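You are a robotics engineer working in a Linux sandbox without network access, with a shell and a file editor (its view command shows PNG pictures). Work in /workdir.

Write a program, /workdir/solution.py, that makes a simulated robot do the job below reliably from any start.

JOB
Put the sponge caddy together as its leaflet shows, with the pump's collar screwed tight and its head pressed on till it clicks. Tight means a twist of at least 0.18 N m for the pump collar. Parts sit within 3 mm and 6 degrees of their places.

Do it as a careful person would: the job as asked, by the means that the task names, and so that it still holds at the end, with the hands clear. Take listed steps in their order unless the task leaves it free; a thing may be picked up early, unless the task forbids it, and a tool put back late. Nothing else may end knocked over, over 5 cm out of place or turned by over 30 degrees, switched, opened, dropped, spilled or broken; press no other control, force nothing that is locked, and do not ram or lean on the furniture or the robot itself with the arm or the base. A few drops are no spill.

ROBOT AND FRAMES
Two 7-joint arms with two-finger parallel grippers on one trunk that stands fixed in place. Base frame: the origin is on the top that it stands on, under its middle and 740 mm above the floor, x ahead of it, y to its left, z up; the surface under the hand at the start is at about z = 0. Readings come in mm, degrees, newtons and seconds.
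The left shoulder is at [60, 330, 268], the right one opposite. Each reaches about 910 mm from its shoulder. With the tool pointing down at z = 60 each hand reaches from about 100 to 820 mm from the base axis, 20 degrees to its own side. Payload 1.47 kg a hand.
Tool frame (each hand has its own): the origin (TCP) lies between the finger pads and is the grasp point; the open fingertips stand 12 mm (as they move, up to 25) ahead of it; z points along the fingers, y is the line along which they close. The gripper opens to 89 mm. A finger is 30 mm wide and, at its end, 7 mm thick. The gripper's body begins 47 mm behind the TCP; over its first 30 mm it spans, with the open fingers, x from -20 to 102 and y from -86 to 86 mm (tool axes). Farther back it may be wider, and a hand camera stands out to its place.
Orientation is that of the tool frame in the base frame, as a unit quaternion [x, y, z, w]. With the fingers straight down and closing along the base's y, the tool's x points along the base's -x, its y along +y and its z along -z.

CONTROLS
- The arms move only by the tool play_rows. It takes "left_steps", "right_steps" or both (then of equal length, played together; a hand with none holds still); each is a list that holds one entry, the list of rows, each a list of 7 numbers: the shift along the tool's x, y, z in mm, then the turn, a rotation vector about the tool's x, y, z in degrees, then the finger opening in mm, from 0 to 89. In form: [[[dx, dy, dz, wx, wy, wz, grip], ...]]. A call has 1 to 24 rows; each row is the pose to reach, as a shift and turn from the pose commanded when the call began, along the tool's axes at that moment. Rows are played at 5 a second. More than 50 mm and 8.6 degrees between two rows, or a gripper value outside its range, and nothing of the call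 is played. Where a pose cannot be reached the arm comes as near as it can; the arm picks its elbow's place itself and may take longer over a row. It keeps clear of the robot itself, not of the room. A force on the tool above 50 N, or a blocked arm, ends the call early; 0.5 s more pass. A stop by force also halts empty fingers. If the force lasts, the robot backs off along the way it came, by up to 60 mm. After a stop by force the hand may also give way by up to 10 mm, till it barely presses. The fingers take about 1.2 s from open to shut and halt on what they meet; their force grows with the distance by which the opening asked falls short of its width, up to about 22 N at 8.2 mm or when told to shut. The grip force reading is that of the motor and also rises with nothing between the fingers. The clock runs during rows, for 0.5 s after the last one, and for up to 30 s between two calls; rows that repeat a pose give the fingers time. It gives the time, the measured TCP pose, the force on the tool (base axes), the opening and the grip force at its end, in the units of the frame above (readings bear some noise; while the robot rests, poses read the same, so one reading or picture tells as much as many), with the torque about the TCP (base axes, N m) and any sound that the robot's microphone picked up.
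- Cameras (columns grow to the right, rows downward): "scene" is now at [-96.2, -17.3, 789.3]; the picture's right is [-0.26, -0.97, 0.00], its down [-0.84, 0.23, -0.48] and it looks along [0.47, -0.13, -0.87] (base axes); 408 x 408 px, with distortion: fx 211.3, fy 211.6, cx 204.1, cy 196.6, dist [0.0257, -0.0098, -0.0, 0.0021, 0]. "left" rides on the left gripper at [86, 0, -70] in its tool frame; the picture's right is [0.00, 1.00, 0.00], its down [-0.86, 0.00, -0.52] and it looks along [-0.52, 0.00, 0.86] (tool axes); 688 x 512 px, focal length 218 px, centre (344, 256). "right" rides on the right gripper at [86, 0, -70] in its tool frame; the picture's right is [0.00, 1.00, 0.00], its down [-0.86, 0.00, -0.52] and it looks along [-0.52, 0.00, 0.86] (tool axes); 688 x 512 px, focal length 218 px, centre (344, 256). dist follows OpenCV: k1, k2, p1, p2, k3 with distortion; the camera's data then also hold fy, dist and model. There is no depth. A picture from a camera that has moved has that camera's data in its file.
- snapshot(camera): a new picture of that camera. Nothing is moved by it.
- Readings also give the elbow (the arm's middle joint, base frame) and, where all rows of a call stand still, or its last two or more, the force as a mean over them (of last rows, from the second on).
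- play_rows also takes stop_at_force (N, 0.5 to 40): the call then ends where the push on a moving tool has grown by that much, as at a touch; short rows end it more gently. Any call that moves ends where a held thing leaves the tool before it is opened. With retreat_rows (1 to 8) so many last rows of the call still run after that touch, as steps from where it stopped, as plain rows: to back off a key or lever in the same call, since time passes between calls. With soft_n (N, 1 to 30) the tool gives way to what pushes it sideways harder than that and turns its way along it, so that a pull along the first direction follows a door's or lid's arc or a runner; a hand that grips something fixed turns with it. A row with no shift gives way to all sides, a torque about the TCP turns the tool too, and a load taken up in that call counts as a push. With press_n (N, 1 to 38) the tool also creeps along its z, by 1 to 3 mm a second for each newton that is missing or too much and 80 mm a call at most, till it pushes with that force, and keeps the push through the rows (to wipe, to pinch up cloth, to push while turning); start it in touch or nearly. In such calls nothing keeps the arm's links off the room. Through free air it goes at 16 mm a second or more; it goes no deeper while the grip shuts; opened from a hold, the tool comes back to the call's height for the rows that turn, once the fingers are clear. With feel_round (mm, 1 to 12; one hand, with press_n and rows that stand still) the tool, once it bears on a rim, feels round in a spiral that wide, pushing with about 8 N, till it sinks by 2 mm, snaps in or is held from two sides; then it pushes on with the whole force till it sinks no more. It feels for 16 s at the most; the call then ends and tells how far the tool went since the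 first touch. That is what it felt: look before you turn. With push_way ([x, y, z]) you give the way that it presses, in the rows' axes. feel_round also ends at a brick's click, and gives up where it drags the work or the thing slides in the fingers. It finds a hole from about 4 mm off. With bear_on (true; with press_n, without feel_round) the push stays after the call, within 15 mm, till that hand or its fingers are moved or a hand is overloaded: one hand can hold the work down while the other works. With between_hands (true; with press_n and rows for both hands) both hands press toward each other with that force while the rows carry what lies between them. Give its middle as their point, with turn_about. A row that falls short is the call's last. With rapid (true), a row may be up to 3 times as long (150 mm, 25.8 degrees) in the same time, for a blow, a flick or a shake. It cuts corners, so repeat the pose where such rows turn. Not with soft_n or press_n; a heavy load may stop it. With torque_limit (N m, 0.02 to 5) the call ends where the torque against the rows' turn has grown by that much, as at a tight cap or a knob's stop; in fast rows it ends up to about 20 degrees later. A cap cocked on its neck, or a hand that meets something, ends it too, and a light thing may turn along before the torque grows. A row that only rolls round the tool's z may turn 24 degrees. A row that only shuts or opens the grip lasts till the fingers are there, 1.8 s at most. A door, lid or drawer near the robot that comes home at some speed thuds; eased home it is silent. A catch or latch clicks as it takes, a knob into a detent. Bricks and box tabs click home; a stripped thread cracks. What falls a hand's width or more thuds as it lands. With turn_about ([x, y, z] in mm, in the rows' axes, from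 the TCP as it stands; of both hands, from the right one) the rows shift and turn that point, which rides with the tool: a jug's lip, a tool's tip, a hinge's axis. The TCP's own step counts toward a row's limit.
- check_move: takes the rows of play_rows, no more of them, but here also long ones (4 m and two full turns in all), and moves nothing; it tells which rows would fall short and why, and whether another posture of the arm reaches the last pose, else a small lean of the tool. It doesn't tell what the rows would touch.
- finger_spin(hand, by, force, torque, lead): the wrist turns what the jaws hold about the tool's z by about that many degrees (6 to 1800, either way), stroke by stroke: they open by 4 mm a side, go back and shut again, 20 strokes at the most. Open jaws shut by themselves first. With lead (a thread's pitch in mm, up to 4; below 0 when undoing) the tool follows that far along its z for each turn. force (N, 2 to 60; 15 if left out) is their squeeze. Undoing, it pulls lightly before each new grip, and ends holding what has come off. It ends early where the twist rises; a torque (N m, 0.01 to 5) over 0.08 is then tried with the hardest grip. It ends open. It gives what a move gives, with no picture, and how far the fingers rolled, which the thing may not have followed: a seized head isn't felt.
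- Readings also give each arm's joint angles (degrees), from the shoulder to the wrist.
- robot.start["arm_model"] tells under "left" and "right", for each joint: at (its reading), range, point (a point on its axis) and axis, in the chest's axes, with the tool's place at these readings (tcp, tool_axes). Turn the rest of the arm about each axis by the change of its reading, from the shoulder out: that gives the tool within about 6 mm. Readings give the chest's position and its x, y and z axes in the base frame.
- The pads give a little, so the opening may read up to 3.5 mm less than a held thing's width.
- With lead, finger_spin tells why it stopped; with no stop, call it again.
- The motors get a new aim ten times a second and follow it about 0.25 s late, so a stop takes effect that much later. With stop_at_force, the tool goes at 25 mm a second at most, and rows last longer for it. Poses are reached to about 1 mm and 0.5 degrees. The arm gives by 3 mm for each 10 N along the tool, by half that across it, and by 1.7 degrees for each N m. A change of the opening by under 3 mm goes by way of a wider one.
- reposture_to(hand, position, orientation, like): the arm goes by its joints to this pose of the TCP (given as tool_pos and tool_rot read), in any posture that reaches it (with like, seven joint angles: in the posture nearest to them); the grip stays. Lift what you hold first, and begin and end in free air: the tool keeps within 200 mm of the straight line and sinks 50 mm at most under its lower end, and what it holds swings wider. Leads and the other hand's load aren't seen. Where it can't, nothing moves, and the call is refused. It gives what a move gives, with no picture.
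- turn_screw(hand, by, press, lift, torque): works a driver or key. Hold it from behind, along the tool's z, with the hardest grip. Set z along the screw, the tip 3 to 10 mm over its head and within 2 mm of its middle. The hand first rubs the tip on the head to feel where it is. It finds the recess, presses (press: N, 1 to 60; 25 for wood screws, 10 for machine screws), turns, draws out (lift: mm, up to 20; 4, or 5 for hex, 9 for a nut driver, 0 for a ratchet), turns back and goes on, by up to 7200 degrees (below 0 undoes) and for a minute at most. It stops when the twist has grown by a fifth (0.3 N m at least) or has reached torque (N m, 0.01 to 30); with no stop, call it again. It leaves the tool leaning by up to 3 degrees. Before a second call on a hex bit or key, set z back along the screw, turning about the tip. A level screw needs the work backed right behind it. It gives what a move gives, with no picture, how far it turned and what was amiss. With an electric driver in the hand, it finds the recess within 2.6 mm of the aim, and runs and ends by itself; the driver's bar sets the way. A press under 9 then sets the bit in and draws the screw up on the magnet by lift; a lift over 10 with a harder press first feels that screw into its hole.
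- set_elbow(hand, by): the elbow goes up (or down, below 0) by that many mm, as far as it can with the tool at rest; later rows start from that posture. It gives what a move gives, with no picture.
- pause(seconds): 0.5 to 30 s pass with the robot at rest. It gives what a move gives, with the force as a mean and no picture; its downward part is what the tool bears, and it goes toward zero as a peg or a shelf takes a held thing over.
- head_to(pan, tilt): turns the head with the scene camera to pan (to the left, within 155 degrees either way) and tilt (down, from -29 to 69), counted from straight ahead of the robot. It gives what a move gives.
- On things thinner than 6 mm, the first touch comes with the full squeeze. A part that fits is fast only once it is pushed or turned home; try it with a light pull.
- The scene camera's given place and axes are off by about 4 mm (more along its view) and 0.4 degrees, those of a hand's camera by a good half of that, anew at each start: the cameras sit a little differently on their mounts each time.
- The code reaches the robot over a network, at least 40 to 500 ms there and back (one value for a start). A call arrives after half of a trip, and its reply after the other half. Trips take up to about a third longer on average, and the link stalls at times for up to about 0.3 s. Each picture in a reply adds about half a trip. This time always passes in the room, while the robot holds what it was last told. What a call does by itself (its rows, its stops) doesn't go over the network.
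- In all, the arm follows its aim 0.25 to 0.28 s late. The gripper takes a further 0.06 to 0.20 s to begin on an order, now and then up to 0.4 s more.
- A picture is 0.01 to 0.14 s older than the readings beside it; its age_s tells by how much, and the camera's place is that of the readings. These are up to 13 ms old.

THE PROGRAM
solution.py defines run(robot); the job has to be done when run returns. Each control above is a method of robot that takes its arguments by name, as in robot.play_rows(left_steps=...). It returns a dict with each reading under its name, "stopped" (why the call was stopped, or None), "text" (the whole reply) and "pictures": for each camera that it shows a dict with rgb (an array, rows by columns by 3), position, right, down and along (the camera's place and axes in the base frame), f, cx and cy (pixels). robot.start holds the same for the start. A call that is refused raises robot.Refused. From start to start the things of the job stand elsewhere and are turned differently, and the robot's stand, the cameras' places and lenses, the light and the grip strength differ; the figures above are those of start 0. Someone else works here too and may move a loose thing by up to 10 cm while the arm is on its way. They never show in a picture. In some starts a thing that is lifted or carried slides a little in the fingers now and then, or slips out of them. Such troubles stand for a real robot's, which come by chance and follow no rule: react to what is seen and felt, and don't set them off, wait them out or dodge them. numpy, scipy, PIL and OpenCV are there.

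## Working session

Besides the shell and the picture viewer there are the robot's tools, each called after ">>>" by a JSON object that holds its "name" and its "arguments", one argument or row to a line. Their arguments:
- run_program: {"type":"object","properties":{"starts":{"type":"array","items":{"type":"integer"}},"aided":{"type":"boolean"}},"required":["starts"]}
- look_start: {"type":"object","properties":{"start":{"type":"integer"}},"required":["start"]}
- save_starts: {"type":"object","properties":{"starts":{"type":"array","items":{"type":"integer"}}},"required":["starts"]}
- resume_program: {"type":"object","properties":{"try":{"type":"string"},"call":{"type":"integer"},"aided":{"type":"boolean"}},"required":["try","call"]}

Start 0 reads:
time_s: 0.0
left_tool_pos: [462.6, -5.9, 344.6]
left_tool_rot: [0.0, 1.0, 0.0, 0.0]
left_contact_force: [-1.0, -0.4, -0.3]
left_wrist_torque: [0.02, -0.02, -0.03]
left_gripper_width: 88.7
left_gripper_force: 0.1
left_joint angles: [25.4, 9.8, 16.3, 86.3, -2.8, 84.3, -138.2]
left_elbow: [142.7, 274.0, 546.9]
right_tool_pos: [320.4, -378.2, 278.5]
right_tool_rot: [-0.001, 1.0, 0.0, 0.001]
right_contact_force: [-0.5, -0.1, 0.4]
right_wrist_torque: [-0.02, -0.01, 0.0]
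right_gripper_width: 88.9
right_gripper_force: 0.1
right_joint angles: [-56.6, -53.2, 31.4, 143.2, 24.8, 85.9, 141.6]
right_elbow: [-33.7, -143.0, 481.1]
chest position: [0.0, 0.0, 268.0]
chest axes: [[1.0, 0.0004, 0.0], [-0.0004, 1.0, 0.0], [0.0, 0.0, 1.0]]
head pan, tilt: [-15.2, 61.0]
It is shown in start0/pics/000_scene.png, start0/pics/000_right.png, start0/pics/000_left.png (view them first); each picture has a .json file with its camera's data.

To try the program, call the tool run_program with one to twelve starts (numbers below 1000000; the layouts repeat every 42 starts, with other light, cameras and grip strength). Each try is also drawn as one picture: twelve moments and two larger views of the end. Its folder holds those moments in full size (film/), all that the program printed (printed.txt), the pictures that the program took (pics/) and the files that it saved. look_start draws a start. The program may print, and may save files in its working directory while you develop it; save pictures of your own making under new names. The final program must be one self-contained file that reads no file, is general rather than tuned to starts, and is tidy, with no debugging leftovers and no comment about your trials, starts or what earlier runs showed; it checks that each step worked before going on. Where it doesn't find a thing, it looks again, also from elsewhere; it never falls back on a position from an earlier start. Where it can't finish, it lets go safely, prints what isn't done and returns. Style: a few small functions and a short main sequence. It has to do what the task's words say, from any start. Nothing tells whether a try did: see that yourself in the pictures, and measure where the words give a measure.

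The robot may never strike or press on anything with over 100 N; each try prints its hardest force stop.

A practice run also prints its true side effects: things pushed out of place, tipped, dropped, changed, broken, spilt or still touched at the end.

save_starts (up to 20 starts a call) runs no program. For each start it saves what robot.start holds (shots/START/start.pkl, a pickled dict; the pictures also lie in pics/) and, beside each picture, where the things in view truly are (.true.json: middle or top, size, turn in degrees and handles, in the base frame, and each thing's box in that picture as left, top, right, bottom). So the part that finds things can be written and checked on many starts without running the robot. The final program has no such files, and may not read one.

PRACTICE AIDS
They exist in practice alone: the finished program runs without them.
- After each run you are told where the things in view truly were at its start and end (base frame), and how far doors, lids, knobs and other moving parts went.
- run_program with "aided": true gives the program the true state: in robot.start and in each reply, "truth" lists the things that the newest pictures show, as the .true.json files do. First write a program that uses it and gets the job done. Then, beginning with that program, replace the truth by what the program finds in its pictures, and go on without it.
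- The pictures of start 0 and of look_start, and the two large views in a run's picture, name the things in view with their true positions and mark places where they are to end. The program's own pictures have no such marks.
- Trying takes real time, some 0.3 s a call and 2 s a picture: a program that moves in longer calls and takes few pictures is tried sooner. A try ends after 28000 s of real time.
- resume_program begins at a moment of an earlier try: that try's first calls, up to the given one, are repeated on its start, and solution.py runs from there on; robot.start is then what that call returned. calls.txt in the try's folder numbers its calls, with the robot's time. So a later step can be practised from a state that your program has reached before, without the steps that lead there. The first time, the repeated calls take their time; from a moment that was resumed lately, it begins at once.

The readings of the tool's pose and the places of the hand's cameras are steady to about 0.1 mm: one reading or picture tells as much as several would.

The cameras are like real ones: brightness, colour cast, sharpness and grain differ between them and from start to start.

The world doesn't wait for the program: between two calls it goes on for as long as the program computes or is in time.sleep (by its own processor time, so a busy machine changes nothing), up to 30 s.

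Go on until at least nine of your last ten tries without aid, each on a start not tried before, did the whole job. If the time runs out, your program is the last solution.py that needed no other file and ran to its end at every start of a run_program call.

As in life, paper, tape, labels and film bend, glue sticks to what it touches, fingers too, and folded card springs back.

```bash
cd /workdir; ls -laR . | head -50; cat start0/pics/*.json; nproc; free -g
```

```text
.:
total 16
drwxr-xr-x  4 agent agent 4096 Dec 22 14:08 .
drwxr-xr-x 22 root  root  4096 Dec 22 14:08 ..
drwxr-xr-x  2 agent agent 4096 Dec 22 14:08 pics
drwxr-xr-x  3 agent agent 4096 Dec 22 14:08 start0

./pics:
total 8
drwxr-xr-x 2 agent agent 4096 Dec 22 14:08 .
drwxr-xr-x 4 agent agent 4096 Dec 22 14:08 ..

./start0:
total 12
drwxr-xr-x 3 agent agent 4096 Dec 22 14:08 .
drwxr-xr-x 4 agent agent 4096 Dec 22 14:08 ..
drwxr-xr-x 2 agent agent 4096 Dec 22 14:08 pics

./start0/pics:
total 1152
drwxr-xr-x 2 agent agent   4096 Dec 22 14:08 .
drwxr-xr-x 3 agent agent   4096 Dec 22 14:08 ..
-rw-r--r-- 1 agent agent    189 Jan  1  1970 000_left.json
-rw-r--r-- 1 agent agent 470961 Jan  1  1970 000_left.png
-rw-r--r-- 1 agent agent    191 Jan  1  1970 000_right.json
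-rw-r--r-- 1 agent agent 448684 Jan  1  1970 000_right.png
-rw-r--r-- 1 agent agent    272 Jan  1  1970 000_scene.json
-rw-r--r-- 1 agent agent 234858 Jan  1  1970 000_scene.png
{"position": [377.3, -5.2, 414.5], "right": [-0.0004, 1.0, 0.0002], "down": [0.856, 0.0002, 0.5169], "along": [0.5169, 0.0003, -0.856], "f": 217.6, "cx": 344.0, "cy": 256.0, "age_s": 0.045}{"position": [234.7, -378.9, 348.3], "right": [-0.0011, 1.0, 0.0009], "down": [0.8554, 0.0005, 0.518], "along": [0.518, 0.0014, -0.8554], "f": 217.6, "cx": 344.0, "cy": 256.0, "age_s": 0.029}{"position": [-96.2, -17.3, 789.3], "right": [-0.2612, -0.9653, 0.0], "down": [-0.8446, 0.2286, -0.4842], "along": [0.4674, -0.1265, -0.8749], "f": 211.3, "cx": 204.1, "cy": 196.6, "fy": 211.6, "dist": [0.0257, -0.0098, -0.0, 0.0021, 0], "model": "radial", "age_s": 0.015}2
               total        used        free      shared  buff/cache   available
Mem:               3           0           3           0           0           3
Swap:              0           0           0
```

View /workdir/start0/pics/000_scene.png

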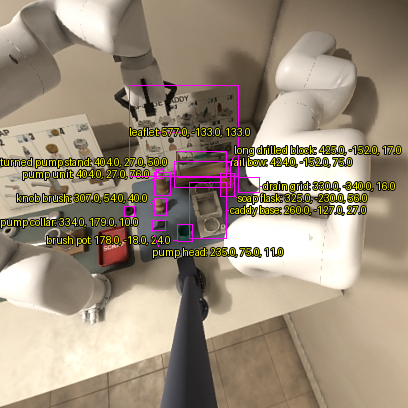

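View /workdir/start0/pics/000_right.png

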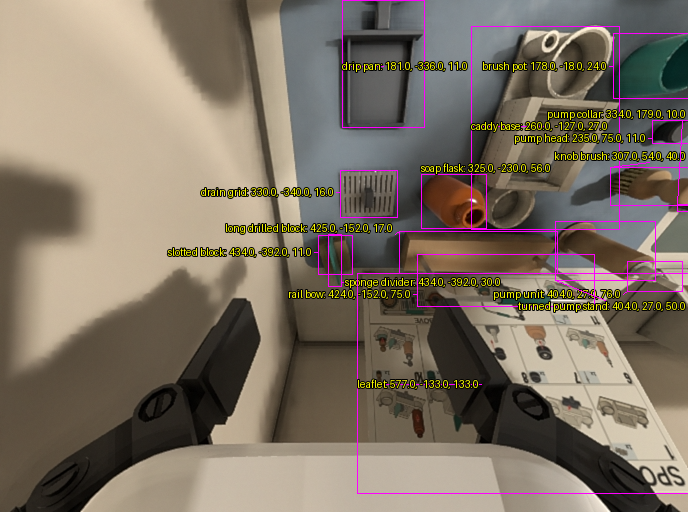

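View /workdir/start0/pics/000_left.png

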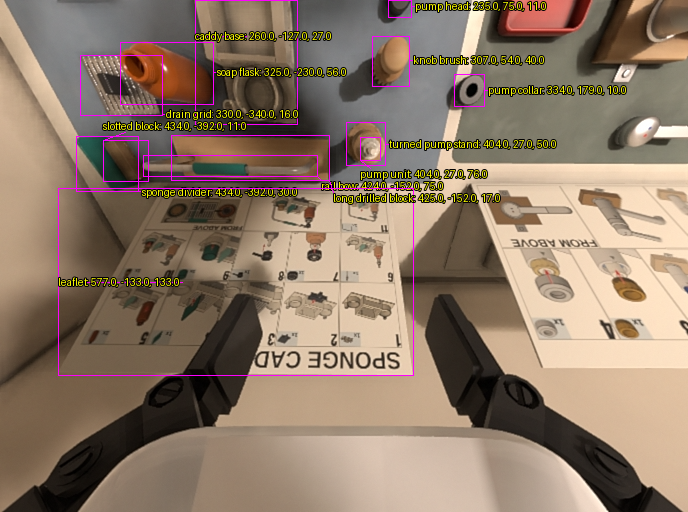

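>>> {"name": "save_starts", "arguments": {
  "starts": [0,1,2,3,4,5,6,7,8,9,10,11,12,13,14,15,16,17,18,19]
}}

```text
shots/0: start.pkl, pics/000_scene.true.json, pics/000_right.true.json, pics/000_left.true.json
shots/1: start.pkl, pics/000_scene.true.json, pics/000_right.true.json, pics/000_left.true.json
shots/2: start.pkl, pics/000_scene.true.json, pics/000_right.true.json, pics/000_left.true.json
shots/3: start.pkl, pics/000_scene.true.json, pics/000_right.true.json, pics/000_left.true.json
shots/4: start.pkl, pics/000_scene.true.json, pics/000_right.true.json, pics/000_left.true.json
shots/5: start.pkl, pics/000_scene.true.json, pics/000_right.true.json, pics/000_left.true.json
shots/6: start.pkl, pics/000_scene.true.json, pics/000_right.true.json, pics/000_left.true.json
shots/7: start.pkl, pics/000_scene.true.json, pics/000_right.true.json, pics/000_left.true.json
shots/8: start.pkl, pics/000_scene.true.json, pics/000_right.true.json, pics/000_left.true.json
shots/9: start.pkl, pics/000_scene.true.json, pics/000_right.true.json, pics/000_left.true.json
shots/10: start.pkl, pics/000_scene.true.json, pics/000_right.true.json, pics/000_left.true.json
shots/11: start.pkl, pics/000_scene.true.json, pics/000_right.true.json, pics/000_left.true.json
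shots/12: start.pkl, pics/000_scene.true.json, pics/000_right.true.json, pics/000_left.true.json
shots/13: start.pkl, pics/000_scene.true.json, pics/000_right.true.json, pics/000_left.true.json
shots/14: start.pkl, pics/000_scene.true.json, pics/000_right.true.json, pics/000_left.true.json
shots/15: start.pkl, pics/000_scene.true.json, pics/000_right.true.json, pics/000_left.true.json
shots/16: start.pkl, pics/000_scene.true.json, pics/000_right.true.json, pics/000_left.true.json
shots/17: start.pkl, pics/000_scene.true.json, pics/000_right.true.json, pics/000_left.true.json
shots/18: start.pkl, pics/000_scene.true.json, pics/000_right.true.json, pics/000_left.true.json
shots/19: start.pkl, pics/000_scene.true.json, pics/000_right.true.json, pics/000_left.true.json
```

>>> {"name": "save_starts", "arguments": {
  "starts": [20,21,22,23,24,25,26,27,28,29,30,31,32,33,34,35,36,37,38,39]
}}

```text
shots/20: start.pkl, pics/000_scene.true.json, pics/000_right.true.json, pics/000_left.true.json
shots/21: start.pkl, pics/000_scene.true.json, pics/000_right.true.json, pics/000_left.true.json
shots/22: start.pkl, pics/000_scene.true.json, pics/000_right.true.json, pics/000_left.true.json
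shots/23: start.pkl, pics/000_scene.true.json, pics/000_right.true.json, pics/000_left.true.json
shots/24: start.pkl, pics/000_scene.true.json, pics/000_right.true.json, pics/000_left.true.json
shots/25: start.pkl, pics/000_scene.true.json, pics/000_right.true.json, pics/000_left.true.json
shots/26: start.pkl, pics/000_scene.true.json, pics/000_right.true.json, pics/000_left.true.json
shots/27: start.pkl, pics/000_scene.true.json, pics/000_right.true.json, pics/000_left.true.json
shots/28: start.pkl, pics/000_scene.true.json, pics/000_right.true.json, pics/000_left.true.json
shots/29: start.pkl, pics/000_scene.true.json, pics/000_right.true.json, pics/000_left.true.json
shots/30: start.pkl, pics/000_scene.true.json, pics/000_right.true.json, pics/000_left.true.json
shots/31: start.pkl, pics/000_scene.true.json, pics/000_right.true.json, pics/000_left.true.json
shots/32: start.pkl, pics/000_scene.true.json, pics/000_right.true.json, pics/000_left.true.json
shots/33: start.pkl, pics/000_scene.true.json, pics/000_right.true.json, pics/000_left.true.json
shots/34: start.pkl, pics/000_scene.true.json, pics/000_right.true.json, pics/000_left.true.json
shots/35: start.pkl, pics/000_scene.true.json, pics/000_right.true.json, pics/000_left.true.json
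shots/36: start.pkl, pics/000_scene.true.json, pics/000_right.true.json, pics/000_left.true.json
shots/37: start.pkl, pics/000_scene.true.json, pics/000_right.true.json, pics/000_left.true.json
shots/38: start.pkl, pics/000_scene.true.json, pics/000_right.true.json, pics/000_left.true.json
shots/39: start.pkl, pics/000_scene.true.json, pics/000_right.true.json, pics/000_left.true.json
```

```bash
cd /workdir; ls -R shots/0; cat shots/0/pics/*.true.json | head -200; python3 -c "
import pickle
s=pickle.load(open('shots/0/start.pkl','rb'))
for k,v in s.items():
    if k=='pictures':
        for c,p in v.items(): print(c,{a:(b if a!='rgb' else b.shape) for a,b in p.items()})
    else: print(k,repr(v))
"; python3 -c "import cv2,scipy,numpy,sys;print(cv2.__version__,scipy.__version__,numpy.__version__,sys.version)"; pip list 2>/dev/null; which gcc g++ cc
```

```text
shots/0:
pics
start.pkl

shots/0/pics:
000_left.json
000_left.png
000_left.true.json
000_right.json
000_right.png
000_right.true.json
000_scene.json
000_scene.png
000_scene.true.json
{"time_s": 0.0, "things": [{"name": "caddy base", "centre": [260.0, -127.0, 27.0], "size": [228.0, 102.0, 54.0], "yaw": 177.0, "tilt": 0, "foot_top_z": [0.0, 54.0], "box": [195, 0, 297, 124]}, {"name": "drip pan", "centre": [181.0, -336.0, 11.0], "size": [88.0, 113.0, 21.0], "yaw": -89.0, "tilt": 0, "foot_top_z": [0.0, 21.0]}, {"name": "drain grid", "centre": [330.0, -340.0, 16.0], "size": [84.0, 70.0, 32.0], "yaw": -88.0, "tilt": 0, "foot_top_z": [0.0, 32.0], "box": [80, 55, 162, 115]}, {"name": "sponge divider", "centre": [434.0, -392.0, 30.0], "size": [4.0, 80.0, 50.0], "yaw": -78.0, "tilt": 0, "foot_top_z": [5.0, 55.0], "box": [76, 136, 138, 191]}, {"name": "soap flask", "centre": [325.0, -230.0, 56.0], "size": [52.0, 52.0, 112.0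], "yaw": -167.0, "tilt": 0, "foot_top_z": [0.0, 112.0], "box": [120, 42, 213, 104]}, {"name": "pump unit", "centre": [404.0, 27.0, 76.0], "size": [26.0, 26.0, 132.0], "yaw": -92.0, "tilt": 0, "foot_top_z": [10.0, 142.0], "box": [360, 137, 380, 160]}, {"name": "brush pot", "centre": [178.0, -18.0, 24.0], "size": [52.0, 52.0, 48.0], "yaw": -110.0, "tilt": 0, "foot_top_z": [0.0, 48.0]}, {"name": "knob brush", "centre": [307.0, 54.0, 40.0], "size": [41.0, 41.0, 80.0], "yaw": 92.0, "tilt": 0, "foot_top_z": [0.0, 80.0], "box": [372, 36, 409, 86]}, {"name": "rail bow", "centre": [424.0, -152.0, 75.0], "size": [207.0, 14.0, 142.0], "yaw": -91.0, "tilt": 1, "foot_top_z": [4.0, 146.0], "box": [143, 155, 317, 176]}, {"name": "pump collar", "centre": [334.0, 179.0, 10.0], "size": [34.0, 34.0, 19.0], "yaw": -82.0, "tilt": 0, "foot_top_z": [0.0, 19.0], "box": [454, 74, 484, 106]}, {"name": "pump head", "centre": [235.0, 75.0, 11.0], "size": [54.0, 27.0, 21.0], "yaw": 117.0, "tilt": 0, "foot_top_z": [0.0, 21.0], "box": [388, 0, 411, 17]}, {"name": "slotted block", "centre": [434.0, -392.0, 11.0], "size": [48.0, 60.0, 22.0], "yaw": -78.0, "tilt": 0, "foot_top_z": [0.0, 22.0], "box": [103, 140, 148, 181]}, {"name": "turned pump stand", "centre": [404.0, 27.0, 50.0], "size": [60.0, 60.0, 100.0], "yaw": -92.0, "tilt": 0, "foot_top_z": [0.0, 100.0], "box": [346, 122, 385, 165]}, {"name": "leaflet", "centre": [577.0, -133.0, 133.0], "size": [420.0, 193.0, 265.0], "yaw": -91.0, "tilt": 0, "foot_top_z": [0.0, 265.0], "box": [58, 188, 413, 375]}, {"name": "long drilled block", "centre": [425.0, -152.0, 17.0], "size": [240.0, 60.0, 34.0], "yaw": -91.0, "tilt": 0, "foot_top_z": [0.0, 34.0], "box": [171, 135, 329, 180]}]}{"time_s": 0.0, "things": [{"name": "caddy base", "centre": [260.0, -127.0,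 27.0], "size": [228.0, 102.0, 54.0], "yaw": 177.0, "tilt": 0, "foot_top_z": [0.0, 54.0], "box": [471, 26, 619, 229]}, {"name": "drip pan", "centre": [181.0, -336.0, 11.0], "size": [88.0, 113.0, 21.0], "yaw": -89.0, "tilt": 0, "foot_top_z": [0.0, 21.0], "box": [342, 0, 424, 127]}, {"name": "drain grid", "centre": [330.0, -340.0, 16.0], "size": [84.0, 70.0, 32.0], "yaw": -88.0, "tilt": 0, "foot_top_z": [0.0, 32.0], "box": [340, 170, 397, 217]}, {"name": "sponge divider", "centre": [434.0, -392.0, 30.0], "size": [4.0, 80.0, 50.0], "yaw": -78.0, "tilt": 0, "foot_top_z": [5.0, 55.0], "box": [328, 234, 341, 286]}, {"name": "soap flask", "centre": [325.0, -230.0, 56.0], "size": [52.0, 52.0, 112.0], "yaw": -167.0, "tilt": 0, "foot_top_z": [0.0, 112.0], "box": [421, 174, 486, 228]}, {"name": "pump unit", "centre": [404.0, 27.0, 76.0], "size": [26.0, 26.0, 132.0], "yaw": -92.0, "tilt": 0, "foot_top_z": [10.0, 142.0], "box": [627, 261, 682, 291]}, {"name": "brush pot", "centre": [178.0, -18.0, 24.0], "size": [52.0, 52.0, 48.0], "yaw": -110.0, "tilt": 0, "foot_top_z": [0.0, 48.0], "box": [613, 33, 688, 98]}, {"name": "knob brush", "centre": [307.0, 54.0, 40.0], "size": [41.0, 41.0, 80.0], "yaw": 92.0, "tilt": 0, "foot_top_z": [0.0, 80.0], "box": [610, 167, 688, 205]}, {"name": "rail bow", "centre": [424.0, -152.0, 75.0], "size": [207.0, 14.0, 142.0], "yaw": -91.0, "tilt": 1, "foot_top_z": [4.0, 146.0], "box": [417, 254, 594, 306]}, {"name": "pump collar", "centre": [334.0, 179.0, 10.0], "size": [34.0, 34.0, 19.0], "yaw": -82.0, "tilt": 0, "foot_top_z": [0.0, 19.0], "box": [677, 204, 688, 211]}, {"name": "pump head", "centre": [235.0, 75.0, 11.0], "size": [54.0, 27.0, 21.0], "yaw": 117.0, "tilt": 0, "foot_top_z": [0.0, 21.0], "box": [652, 120, 688, 143]}, {"name": "slotted block", "centre":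 [434.0, -392.0, 11.0], "size": [48.0, 60.0, 22.0], "yaw": -78.0, "tilt": 0, "foot_top_z": [0.0, 22.0], "box": [318, 235, 352, 274]}, {"name": "turned pump stand", "centre": [404.0, 27.0, 50.0], "size": [60.0, 60.0, 100.0], "yaw": -92.0, "tilt": 0, "foot_top_z": [0.0, 100.0], "box": [555, 221, 655, 280]}, {"name": "leaflet", "centre": [577.0, -133.0, 133.0], "size": [420.0, 193.0, 265.0], "yaw": -91.0, "tilt": 0, "foot_top_z": [0.0, 265.0], "box": [357, 273, 688, 493]}, {"name": "long drilled block", "centre": [425.0, -152.0, 17.0], "size": [240.0, 60.0, 34.0], "yaw": -91.0, "tilt": 0, "foot_top_z": [0.0, 34.0], "box": [399, 231, 557, 273]}]}{"time_s": 0.0, "things": [{"name": "caddy base", "centre": [260.0, -127.0, 27.0], "size": [228.0, 102.0, 54.0], "yaw": 177.0, "tilt": 0, "foot_top_z": [0.0, 54.0], "box": [189, 182, 226, 238]}, {"name": "drip pan", "centre": [181.0, -336.0, 11.0], "size": [88.0, 113.0, 21.0], "yaw": -89.0, "tilt": 0, "foot_top_z": [0.0, 21.0]}, {"name": "drain grid", "centre": [330.0, -340.0, 16.0], "size": [84.0, 70.0, 32.0], "yaw": -88.0, "tilt": 0, "foot_top_z": [0.0, 32.0], "box": [238, 177, 259, 192]}, {"name": "sponge divider", "centre": [434.0, -392.0, 30.0], "size": [4.0, 80.0, 50.0], "yaw": -78.0, "tilt": 0, "foot_top_z": [5.0, 55.0]}, {"name": "soap flask", "centre": [325.0, -230.0, 56.0], "size": [52.0, 52.0, 112.0], "yaw": -167.0, "tilt": 0, "foot_top_z": [0.0, 112.0], "box": [220, 173, 234, 196]}, {"name": "pump unit", "centre": [404.0, 27.0, 76.0], "size": [26.0, 26.0, 132.0], "yaw": -92.0, "tilt": 0, "foot_top_z": [10.0, 142.0], "box": [156, 169, 163, 178]}, {"name": "brush pot", "centre": [178.0, -18.0, 24.0], "size": [52.0, 52.0, 48.0], "yaw": -110.0, "tilt": 0, "foot_top_z": [0.0, 48.0], "box": [177, 224, 192, 241]}, {"name": "knob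 brush", "centre": [307.0, 54.0, 40.0], "size": [41.0, 41.0, 80.0], "yaw": 92.0, "tilt": 0, "foot_top_z": [0.0, 80.0], "box": [154, 198, 166, 215]}, {"name": "rail bow", "centre": [424.0, -152.0, 75.0], "size": [207.0, 14.0, 142.0], "yaw": -91.0, "tilt": 1, "foot_top_z": [4.0, 146.0], "box": [177, 151, 226, 177]}, {"name": "pump collar", "centre": [334.0, 179.0, 10.0], "size": [34.0, 34.0, 19.0], "yaw": -82.0, "tilt": 0, "foot_top_z": [0.0, 19.0], "box": [124, 206, 134, 216]}, {"name": "pump head", "centre": [235.0, 75.0, 11.0], "size": [54.0, 27.0, 21.0], "yaw": 117.0, "tilt": 0, "foot_top_z": [0.0, 21.0], "box": [152, 220, 165, 230]}, {"name": "slotted block", "centre": [434.0, -392.0, 11.0], "size": [48.0, 60.0, 22.0], "yaw": -78.0, "tilt": 0, "foot_top_z": [0.0, 22.0]}, {"name": "turned pump stand", "centre": [404.0, 27.0, 50.0], "size": [60.0, 60.0, 100.0], "yaw": -92.0, "tilt": 0, "foot_top_z": [0.0, 100.0], "box": [154, 172, 170, 195]}, {"name": "leaflet", "centre": [577.0, -133.0, 133.0], "size": [420.0, 193.0, 265.0], "yaw": -91.0, "tilt": 0, "foot_top_z": [0.0, 265.0], "box": [129, 85, 238, 176]}, {"name": "long drilled block", "centre": [425.0, -152.0, 17.0], "size": [240.0, 60.0, 34.0], "yaw": -91.0, "tilt": 0, "foot_top_z": [0.0, 34.0], "box": [174, 161, 230, 187]}]}stopped None
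text 'time_s: 0.0\nleft_tool_pos: [462.6, -5.9, 344.6]\nleft_tool_rot: [0.0, 1.0, 0.0, 0.0]\nleft_contact_force: [-1.0, -0.4, -0.3]\nleft_wrist_torque: [0.02, -0.02, -0.03]\nleft_gripper_width: 88.7\nleft_gripper_force: 0.1\nleft_joint angles: [25.4, 9.8, 16.3, 86.3, -2.8, 84.3, -138.2]\nleft_elbow: [142.7, 274.0, 546.9]\nright_tool_pos: [320.4, -378.2, 278.5]\nright_tool_rot: [-0.001, 1.0, 0.0, 0.001]\nright_contact_force: [-0.5, -0.1, 0.4]\nright_wrist_torque: [-0.02, -0.01, 0.0]\nright_gripper_width: 88.9\nright_gripper_force: 0.1\nright_joint angles: [-56.6, -53.2, 31.4, 143.2, 24.8, 85.9, 141.6]\nright_elbow: [-33.7, -143.0, 481.1]\nchest position: [0.0, 0.0, 268.0]\nchest axes: [[1.0, 0.0004, 0.0], [-0.0004, 1.0, 0.0], [0.0, 0.0, 1.0]]\nhead pan, tilt: [-15.2, 61.0]'
time_s 0.0
left_tool_pos [462.6, -5.9, 344.6]
left_tool_rot [0.0, 1.0, 0.0, 0.0]
left_contact_force [-1.0, -0.4, -0.3]
left_wrist_torque [0.02, -0.02, -0.03]
left_gripper_width 88.7
left_gripper_force 0.1
left_joint angles [25.4, 9.8, 16.3, 86.3, -2.8, 84.3, -138.2]
left_elbow [142.7, 274.0, 546.9]
right_tool_pos [320.4, -378.2, 278.5]
right_tool_rot [-0.001, 1.0, 0.0, 0.001]
right_contact_force [-0.5, -0.1, 0.4]
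right_wrist_torque [-0.02, -0.01, 0.0]
right_gripper_width 88.9
right_gripper_force 0.1
right_joint angles [-56.6, -53.2, 31.4, 143.2, 24.8, 85.9, 141.6]
right_elbow [-33.7, -143.0, 481.1]
chest position [0.0, 0.0, 268.0]
chest axes [[1.0, 0.0004, 0.0], [-0.0004, 1.0, 0.0], [0.0, 0.0, 1.0]]
head pan, tilt [-15.2, 61.0]
scene {'position': array([-96.2, -17.3, 789.3]), 'right': array([-0.2612, -0.9653,  0.    ]), 'down': array([-0.8446,  0.2286, -0.4842]), 'along': array([ 0.4674, -0.1265, -0.8749]), 'f': 211.3, 'cx': 204.1, 'cy': 196.6, 'fy': 211.6, 'dist': array([ 0.0257, -0.0098, -0.    ,  0.0021,  0.    ]), 'model': 'radial', 'age_s': 0.015, 'rgb': (408, 408, 3)}
right {'position': array([ 234.7, -378.9,  348.3]), 'right': array([-1.1e-03,  1.0e+00,  9.0e-04]), 'down': array([8.554e-01, 5.000e-04, 5.180e-01]), 'along': array([ 0.518 ,  0.0014, -0.8554]), 'f': 217.6, 'cx': 344.0, 'cy': 256.0, 'age_s': 0.029, 'rgb': (512, 688, 3)}
left {'position': array([377.3,  -5.2, 414.5]), 'right': array([-4.e-04,  1.e+00,  2.e-04]), 'down': array([8.560e-01, 2.000e-04, 5.169e-01]), 'along': array([ 5.169e-01,  3.000e-04, -8.560e-01]), 'f': 217.6, 'cx': 344.0, 'cy': 256.0, 'age_s': 0.045, 'rgb': (512, 688, 3)}
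arm_model {'left': {'at': [25.43, 9.82, 16.28, 86.25, -2.75, 84.32, -138.22], 'range': [[-175.0, 175.0], [-116.0, 118.0], [-175.0, 175.0], [-3.0, 181.0], [-175.0, 175.0], [-95.0, 178.0], [-175.0, 175.0]], 'point': [[60.0, 330.0, 0.0], [60.0, 330.0, 0.0], [105.1, 308.5, 288.7], [143.6, 273.9, 280.2], [406.1, 44.6, 323.3], [406.1, 44.6, 323.3], [462.7, -6.0, 226.3]], 'axis': [[0.0, 0.0, -1.0], [0.4295, 0.9031, 0.0], [-0.154, 0.0732, -0.9854], [0.6617, 0.7482, -0.0478], [-0.7423, 0.6628, 0.0989], [0.666, 0.7459, -0.0001], [0.0, 0.0001, 1.0]], 'slides': [False, False, False, False, False, False, False], 'tcp': [462.7, -6.0, 76.5], 'tool_axes': [[-1.0, -0.0004, 0.0], [-0.0004, 1.0, -0.0001], [0.0, -0.0001, -1.0]]}, 'right': {'at': [-56.58, -53.16, 31.4, 143.24, 24.77, 85.87, 141.55], 'range': [[-175.0, 175.0], [-116.0, 118.0], [-175.0, 175.0], [-3.0, 181.0], [-175.0, 175.0], [-95.0, 178.0], [-175.0, 175.0]], 'point': [[60.0, -330.0, 0.0], [60.0, -330.0, 0.0], [-69.2, -134.3, 175.7], [-31.5, -141.6, 211.6], [260.4, -331.4, 257.3], [260.4, -331.4, 257.3], [320.1, -378.5, 160.4]], 'axis': [[0.0, 0.0, 1.0], [0.8347, 0.5508, 0.0], [-0.4408, 0.668, 0.5995], [0.5404, 0.7308, -0.417], [0.7821, -0.6191, -0.0714], [0.6207, 0.7841, 0.0011], [0.0011, 0.0005, -1.0]], 'slides': [False, False, False, False, False, False, False], 'tcp': [320.2, -378.4, 10.6], 'tool_axes': [[-1.0, -0.0014, -0.0011], [-0.0014, 1.0, 0.0005], [0.0011, 0.0005, -1.0]]}}
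4.12.0 1.16.1 2.3.5 3.13.15 (main, Aug  5 2026, 12:25:43) [GCC 15.3.0]which: no gcc in (/usr/local/sbin:/usr/local/bin:/usr/sbin:/usr/bin:/sbin:/bin)
which: no g++ in (/usr/local/sbin:/usr/local/bin:/usr/sbin:/usr/bin:/sbin:/bin)
which: no cc in (/usr/local/sbin:/usr/local/bin:/usr/sbin:/usr/bin:/sbin:/bin)
```

>>> {"name": "save_starts", "arguments": {
  "starts": [40,41,42,43,44,45,84,85]
}}

```text
shots/40: start.pkl, pics/000_scene.true.json, pics/000_right.true.json, pics/000_left.true.json
shots/41: start.pkl, pics/000_scene.true.json, pics/000_right.true.json, pics/000_left.true.json
shots/42: start.pkl, pics/000_scene.true.json, pics/000_right.true.json, pics/000_left.true.json
shots/43: start.pkl, pics/000_scene.true.json, pics/000_right.true.json, pics/000_left.true.json
shots/44: start.pkl, pics/000_scene.true.json, pics/000_right.true.json, pics/000_left.true.json
shots/45: start.pkl, pics/000_scene.true.json, pics/000_right.true.json, pics/000_left.true.json
shots/84: start.pkl, pics/000_scene.true.json, pics/000_right.true.json, pics/000_left.true.json
shots/85: start.pkl, pics/000_scene.true.json, pics/000_right.true.json, pics/000_left.true.json
```

```bash
cd /workdir; mkdir -p dev; cat > dev/tr.py <<'E'
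import json,glob,pickle
def truth(s):
    d={}
    for c in ['scene','left','right']:
        for t in json.load(open(f'/workdir/shots/{s}/pics/000_{c}.true.json'))['things']:
            d[t['name']]=t
    return d
def start(s): return pickle.load(open(f'/workdir/shots/{s}/start.pkl','rb'))
E
cd dev; python3 -c "
from tr import *
import collections
by=collections.defaultdict(list)
for s in range(40):
    for n,t in truth(s).items(): by[n].append((s,t))
for n,l in by.items():
    print('==',n,len(l))
    for s,t in l: print('  ',s,t['centre'],t['size'],t['yaw'],t['tilt'],t['foot_top_z'], {k:v for k,v in t.items() if k not in ('name','centre','size','yaw','tilt','foot_top_z','box')} or '')
" > truth.txt; grep == truth.txt; head -130 truth.txt
```

```text
== caddy base 40
== drip pan 38
== drain grid 40
== sponge divider 40
== soap flask 40
== pump unit 40
== brush pot 40
== knob brush 40
== rail bow 40
== pump collar 40
== pump head 40
== slotted block 36
== turned pump stand 40
== leaflet 37
== long drilled block 36
== scrap tray 34
== tap handle 4
== new tap cartridge 2
== caddy base 40
   0 [260.0, -127.0, 27.0] [228.0, 102.0, 54.0] 177.0 0 [0.0, 54.0] 
   1 [398.0, -156.0, 27.0] [228.0, 102.0, 54.0] -92.0 0 [0.0, 54.0] 
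   2 [422.0, -379.0, 27.0] [228.0, 102.0, 54.0] -90.0 0 [0.0, 54.0] 
   3 [212.0, -226.0, 27.0] [228.0, 102.0, 54.0] 179.0 0 [0.0, 54.0] 
   4 [400.0, -172.0, 27.0] [228.0, 102.0, 54.0] 95.0 0 [0.0, 54.0] 
   5 [311.0, -284.0, 27.0] [228.0, 102.0, 54.0] -95.0 0 [0.0, 54.0] 
   6 [417.0, -239.0, 27.0] [228.0, 102.0, 54.0] -93.0 0 [0.0, 54.0] 
   7 [372.0, -129.0, 27.0] [228.0, 102.0, 54.0] 67.0 0 [0.0, 54.0] 
   8 [351.0, -180.0, 27.0] [228.0, 102.0, 54.0] -82.0 0 [0.0, 54.0] 
   9 [352.0, -225.0, 27.0] [228.0, 102.0, 54.0] 129.0 0 [0.0, 54.0] 
   10 [412.0, -384.0, 27.0] [228.0, 102.0, 54.0] -83.0 0 [0.0, 54.0] 
   11 [246.0, -388.0, 27.0] [228.0, 102.0, 54.0] 180.0 0 [0.0, 54.0] 
   12 [400.0, -158.0, 27.0] [228.0, 102.0, 54.0] -97.0 0 [0.0, 54.0] 
   13 [225.0, -176.0, 27.0] [228.0, 102.0, 54.0] 57.0 0 [0.0, 54.0] 
   14 [326.0, -212.0, 27.0] [228.0, 102.0, 54.0] -1.0 0 [0.0, 54.0] 
   15 [382.0, -188.0, 27.0] [228.0, 102.0, 54.0] -85.0 0 [0.0, 54.0] 
   16 [406.0, -182.0, 27.0] [228.0, 102.0, 54.0] -102.0 0 [0.0, 54.0] 
   17 [399.0, -235.0, 27.0] [228.0, 102.0, 54.0] -90.0 0 [0.0, 54.0] 
   18 [352.0, -124.0, 27.0] [228.0, 102.0, 54.0] -103.0 0 [0.0, 54.0] 
   19 [300.0, -139.0, 27.0] [228.0, 102.0, 54.0] -177.0 0 [0.0, 54.0] 
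   20 [303.0, -251.0, 27.0] [228.0, 102.0, 54.0] 161.0 0 [0.0, 54.0] 
   21 [351.0, -134.0, 27.0] [228.0, 102.0, 54.0] -96.0 0 [0.0, 54.0] 
   22 [415.0, -204.0, 27.0] [228.0, 102.0, 54.0] -92.0 0 [0.0, 54.0] 
   23 [401.0, -159.0, 27.0] [228.0, 102.0, 54.0] -82.0 0 [0.0, 54.0] 
   24 [409.0, -461.0, 27.0] [228.0, 102.0, 54.0] 92.0 0 [0.0, 54.0] 
   25 [268.0, -291.0, 27.0] [228.0, 102.0, 54.0] -148.0 0 [0.0, 54.0] 
   26 [362.0, -134.0, 27.0] [228.0, 102.0, 54.0] 65.0 0 [0.0, 54.0] 
   27 [401.0, -114.0, 27.0] [228.0, 102.0, 54.0] -90.0 0 [0.0, 54.0] 
   28 [340.0, -558.0, 27.0] [228.0, 102.0, 54.0] 97.0 0 [0.0, 54.0] 
   29 [199.0, -506.0, 27.0] [228.0, 102.0, 54.0] 71.0 0 [0.0, 54.0] 
   30 [424.0, -226.0, 27.0] [228.0, 102.0, 54.0] -88.0 0 [0.0, 54.0] 
   31 [290.0, -274.0, 27.0] [228.0, 102.0, 54.0] -178.0 0 [0.0, 54.0] 
   32 [402.0, -196.0, 27.0] [228.0, 102.0, 54.0] -91.0 0 [0.0, 54.0] 
   33 [363.0, -219.0, 27.0] [228.0, 102.0, 54.0] -84.0 0 [0.0, 54.0] 
   34 [409.0, -144.0, 27.0] [228.0, 102.0, 54.0] -91.0 0 [0.0, 54.0] 
   35 [322.0, -100.0, 27.0] [228.0, 102.0, 54.0] 75.0 0 [0.0, 54.0] 
   36 [355.0, -168.0, 27.0] [228.0, 102.0, 54.0] -33.0 0 [0.0, 54.0] 
   37 [253.0, 40.0, 27.0] [228.0, 102.0, 54.0] -42.0 0 [0.0, 54.0] 
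   38 [400.0, -206.0, 27.0] [228.0, 102.0, 54.0] -104.0 0 [0.0, 54.0] 
   39 [414.0, -185.0, 27.0] [228.0, 102.0, 54.0] -93.0 0 [0.0, 54.0] 
== drip pan 38
   0 [181.0, -336.0, 11.0] [88.0, 113.0, 21.0] -89.0 0 [0.0, 21.0] 
   1 [240.0, -409.0, 11.0] [88.0, 113.0, 21.0] 179.0 0 [0.0, 21.0] 
   2 [164.0, -459.0, 11.0] [88.0, 113.0, 21.0] -73.0 0 [0.0, 21.0] 
   3 [243.0, -369.0, 11.0] [88.0, 113.0, 21.0] 160.0 0 [0.0, 21.0] 
   4 [200.0, -278.0, 11.0] [88.0, 113.0, 21.0] 176.0 0 [0.0, 21.0] 
   5 [51.0, -525.0, 11.0] [88.0, 113.0, 21.0] 79.0 0 [0.0, 21.0] 
   6 [199.0, -248.0, 11.0] [88.0, 113.0, 21.0] -145.0 0 [0.0, 21.0] 
   7 [202.0, -340.0, 11.0] [88.0, 113.0, 21.0] 150.0 0 [0.0, 21.0] 
   8 [318.0, -388.0, 11.0] [88.0, 113.0, 21.0] -102.0 0 [0.0, 21.0] 
   9 [284.0, -454.0, 11.0] [88.0, 113.0, 21.0] -6.0 0 [0.0, 21.0] 
   10 [126.0, -475.0, 11.0] [88.0, 113.0, 21.0] 156.0 0 [0.0, 21.0] 
   12 [355.0, -431.0, 11.0] [88.0, 113.0, 21.0] 84.0 0 [0.0, 21.0] 
   13 [228.0, -410.0, 11.0] [88.0, 113.0, 21.0] -44.0 0 [0.0, 21.0] 
   14 [222.0, -385.0, 11.0] [88.0, 113.0, 21.0] 130.0 0 [0.0, 21.0] 
   15 [227.0, -415.0, 11.0] [88.0, 113.0, 21.0] 18.0 0 [0.0, 21.0] 
   16 [208.0, -347.0, 11.0] [88.0, 113.0, 21.0] 159.0 0 [0.0, 21.0] 
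   17 [348.0, -442.0, 11.0] [88.0, 113.0, 21.0] -109.0 0 [0.0, 21.0] 
   18 [233.0, -372.0, 11.0] [88.0, 113.0, 21.0] 130.0 0 [0.0, 21.0] 
   19 [325.0, -316.0, 11.0] [88.0, 113.0, 21.0] 107.0 0 [0.0, 21.0] 
   20 [232.0, -437.0, 11.0] [88.0, 113.0, 21.0] 48.0 0 [0.0, 21.0] 
   21 [207.0, -396.0, 11.0] [88.0, 113.0, 21.0] 117.0 0 [0.0, 21.0] 
   22 [231.0, -343.0, 11.0] [88.0, 113.0, 21.0] 119.0 0 [0.0, 21.0] 
   23 [200.0, -407.0, 11.0] [88.0, 113.0, 21.0] -93.0 0 [0.0, 21.0] 
   24 [116.0, -510.0, 11.0] [88.0, 113.0, 21.0] 42.0 0 [0.0, 21.0] 
   25 [319.0, -481.0, 11.0] [88.0, 113.0, 21.0] -4.0 0 [0.0, 21.0] 
   26 [268.0, -383.0, 11.0] [88.0, 113.0, 21.0] -146.0 0 [0.0, 21.0] 
   27 [213.0, -324.0, 11.0] [88.0, 113.0, 21.0] 2.0 0 [0.0, 21.0] 
   28 [144.0, -461.0, 11.0] [88.0, 113.0, 21.0] 109.0 0 [0.0, 21.0] 
   29 [141.0, -722.0, 11.0] [88.0, 113.0, 21.0] 31.0 0 [0.0, 21.0] 
   30 [225.0, -337.0, 11.0] [88.0, 113.0, 21.0] 38.0 0 [0.0, 21.0] 
   32 [172.0, -439.0, 11.0] [88.0, 113.0, 21.0] -25.0 0 [0.0, 21.0] 
   33 [319.0, -453.0, 11.0] [88.0, 113.0, 21.0] -83.0 0 [0.0, 21.0] 
   34 [182.0, -413.0, 11.0] [88.0, 113.0, 21.0] 98.0 0 [0.0, 21.0] 
   35 [196.0, -369.0, 11.0] [88.0, 113.0, 21.0] 97.0 0 [0.0, 21.0] 
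   36 [308.0, -393.0, 11.0] [88.0, 113.0, 21.0] 75.0 0 [0.0, 21.0] 
   37 [292.0, -319.0, 11.0] [88.0, 113.0, 21.0] 105.0 0 [0.0, 21.0] 
   38 [219.0, -321.0, 11.0] [88.0, 113.0, 21.0] -6.0 0 [0.0, 21.0] 
   39 [200.0, -404.0, 11.0] [88.0, 113.0, 21.0] 67.0 0 [0.0, 21.0] 
== drain grid 40
   0 [330.0, -340.0, 16.0] [84.0, 70.0, 32.0] -88.0 0 [0.0, 32.0] 
   1 [371.0, -348.0, 16.0] [84.0, 70.0, 32.0] -98.0 0 [0.0, 32.0] 
   2 [374.0, -601.0, 16.0] [84.0, 70.0, 32.0] 125.0 0 [0.0, 32.0] 
   3 [415.0, -433.0, 16.0] [84.0, 70.0, 32.0] -85.0 0 [0.0, 32.0] 
   4 [329.0, -387.0, 16.0] [84.0, 70.0, 32.0] -15.0 0 [0.0, 32.0] 
   5 [245.0, -534.0, 16.0] [84.0, 70.0, 32.0] 30.0 0 [0.0, 32.0] 
   6 [284.0, -391.0, 16.0] [84.0, 70.0, 32.0] -63.0 0 [0.0, 32.0] 
   7 [359.0, -414.0, 16.0] [84.0, 70.0, 32.0] -85.0 0 [0.0, 32.0] 
   8 [126.0, -183.0, 16.0] [84.0, 70.0, 32.0] -18.0 0 [0.0, 32.0] 
   9 [421.0, -418.0, 16.0] [84.0, 70.0, 32.0] -93.0 0 [0.0, 32.0] 
   10 [348.0, -614.0, 16.0] [84.0, 70.0, 32.0] -68.0 0 [0.0, 32.0] 
   11 [308.0, -557.0, 16.0] [84.0, 70.0, 32.0] -146.0 0 [0.0, 32.0] 
   12 [233.0, -289.0, 16.0] [84.0, 70.0, 32.0] 64.0 0 [0.0, 32.0] 
   13 [483.0, -471.0, 16.0] [84.0, 70.0, 32.0] -40.0 0 [0.0, 32.0] 
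   14 [415.0, -466.0, 16.0] [84.0, 70.0, 32.0] -73.0 0 [0.0, 32.0] 
   15 [395.0, -374.0, 16.0] [84.0, 70.0, 32.0] 3.0 0 [0.0, 32.0] 
   16 [364.0, -443.0, 16.0] [84.0, 70.0, 32.0] -2.0 0 [0.0, 32.0] 
   17 [245.0, -194.0, 16.0] [84.0, 70.0, 32.0] 170.0 0 [0.0, 32.0] 
   18 [372.0, -363.0, 16.0] [84.0, 70.0, 32.0] -88.0 0 [0.0, 32.0] 
   19 [354.0, -482.0, 16.0] [84.0, 70.0, 32.0] 122.0 0 [0.0, 32.0] 
   20 [400.0, -421.0, 16.0] [84.0, 70.0, 32.0] -91.0 0 [0.0, 32.0] 
   21 [393.0, -333.0, 16.0] [84.0, 70.0, 32.0] -101.0 0 [0.0, 32.0] 
   22 [379.0, -407.0, 16.0] [84.0, 70.0, 32.0] 40.0 0 [0.0, 32.0] 
   23 [385.0, -420.0, 16.0] [84.0, 70.0, 32.0] -23.0 0 [0.0, 32.0] 
   24 [263.0, -441.0, 16.0] [84.0, 70.0, 32.0] 149.0 0 [0.0, 32.0] 
   25 [480.0, -477.0, 16.0] [84.0, 70.0, 32.0] 167.0 0 [0.0, 32.0] 
   26 [472.0, -349.0, 16.0] [84.0, 70.0, 32.0] -95.0 0 [0.0, 32.0] 
   27 [419.0, -415.0, 16.0] [84.0, 70.0, 32.0] 5.0 0 [0.0, 32.0] 
   28 [114.0, -591.0, 16.0] [84.0, 70.0, 32.0] 112.0 0 [0.0, 32.0] 
   29 [344.0, -577.0, 16.0] [84.0, 70.0, 32.0] -81.0 0 [0.0, 32.0] 
   30 [395.0, -459.0, 16.0] [84.0, 70.0, 32.0] 150.0 0 [0.0, 32.0] 
   31 [334.0, -481.0, 16.0] [84.0, 70.0, 32.0] 98.0 0 [0.0, 32.0] 
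   32 [215.0, -229.0, 16.0] [84.0, 70.0, 32.0] -178.0 0 [0.0, 32.0] 
   33 [179.0, -329.0, 16.0] [84.0, 70.0, 32.0] 136.0 0 [0.0, 32.0] 
   34 [222.0, -283.0, 16.0] [84.0, 70.0, 32.0] 165.0 0 [0.0, 32.0] 
   35 [363.0, -354.0, 16.0] [84.0, 70.0, 32.0] -73.0 0 [0.0, 32.0] 
   36 [509.0, -484.0, 16.0] [84.0, 70.0, 32.0] -94.0 0 [0.0, 32.0] 
   37 [354.0, -119.0, 16.0] [84.0, 70.0, 32.0] -41.0 0 [0.0, 32.0] 
   38 [261.0, -480.0, 16.0] [84.0, 70.0, 32.0] -176.0 0 [0.0, 32.0] 
   39 [440.0, -466.0, 16.0] [84.0, 70.0, 32.0] -12.0 0 [0.0, 32.0] 
== sponge divider 40
   0 [434.0, -392.0, 30.0] [4.0, 80.0, 50.0] -78.0 0 [5.0, 55.0] 
   1 [512.0, -401.0, 30.0] [4.0, 80.0, 50.0] -83.0 0 [5.0, 55.0] 
   2 [488.0, -586.0, 30.0] [4.0, 80.0, 50.0] -78.0 0 [5.0, 55.0] 
   3 [416.0, -342.0, 30.0] [4.0, 80.0, 50.0] -98.0 0 [5.0, 55.0] 
   4 [450.0, -404.0, 30.0] [4.0, 80.0, 50.0] -94.0 0 [5.0, 55.0] 
   5 [399.0, -509.0, 30.0] [4.0, 80.0, 50.0] -111.0 0 [5.0, 55.0] 
   6 [468.0, -480.0, 30.0] [4.0, 80.0, 50.0] -63.0 0 [5.0, 55.0] 
   7 [518.0, -413.0, 30.0] [4.0, 80.0, 50.0] -88.0 0 [5.0, 55.0] 
```

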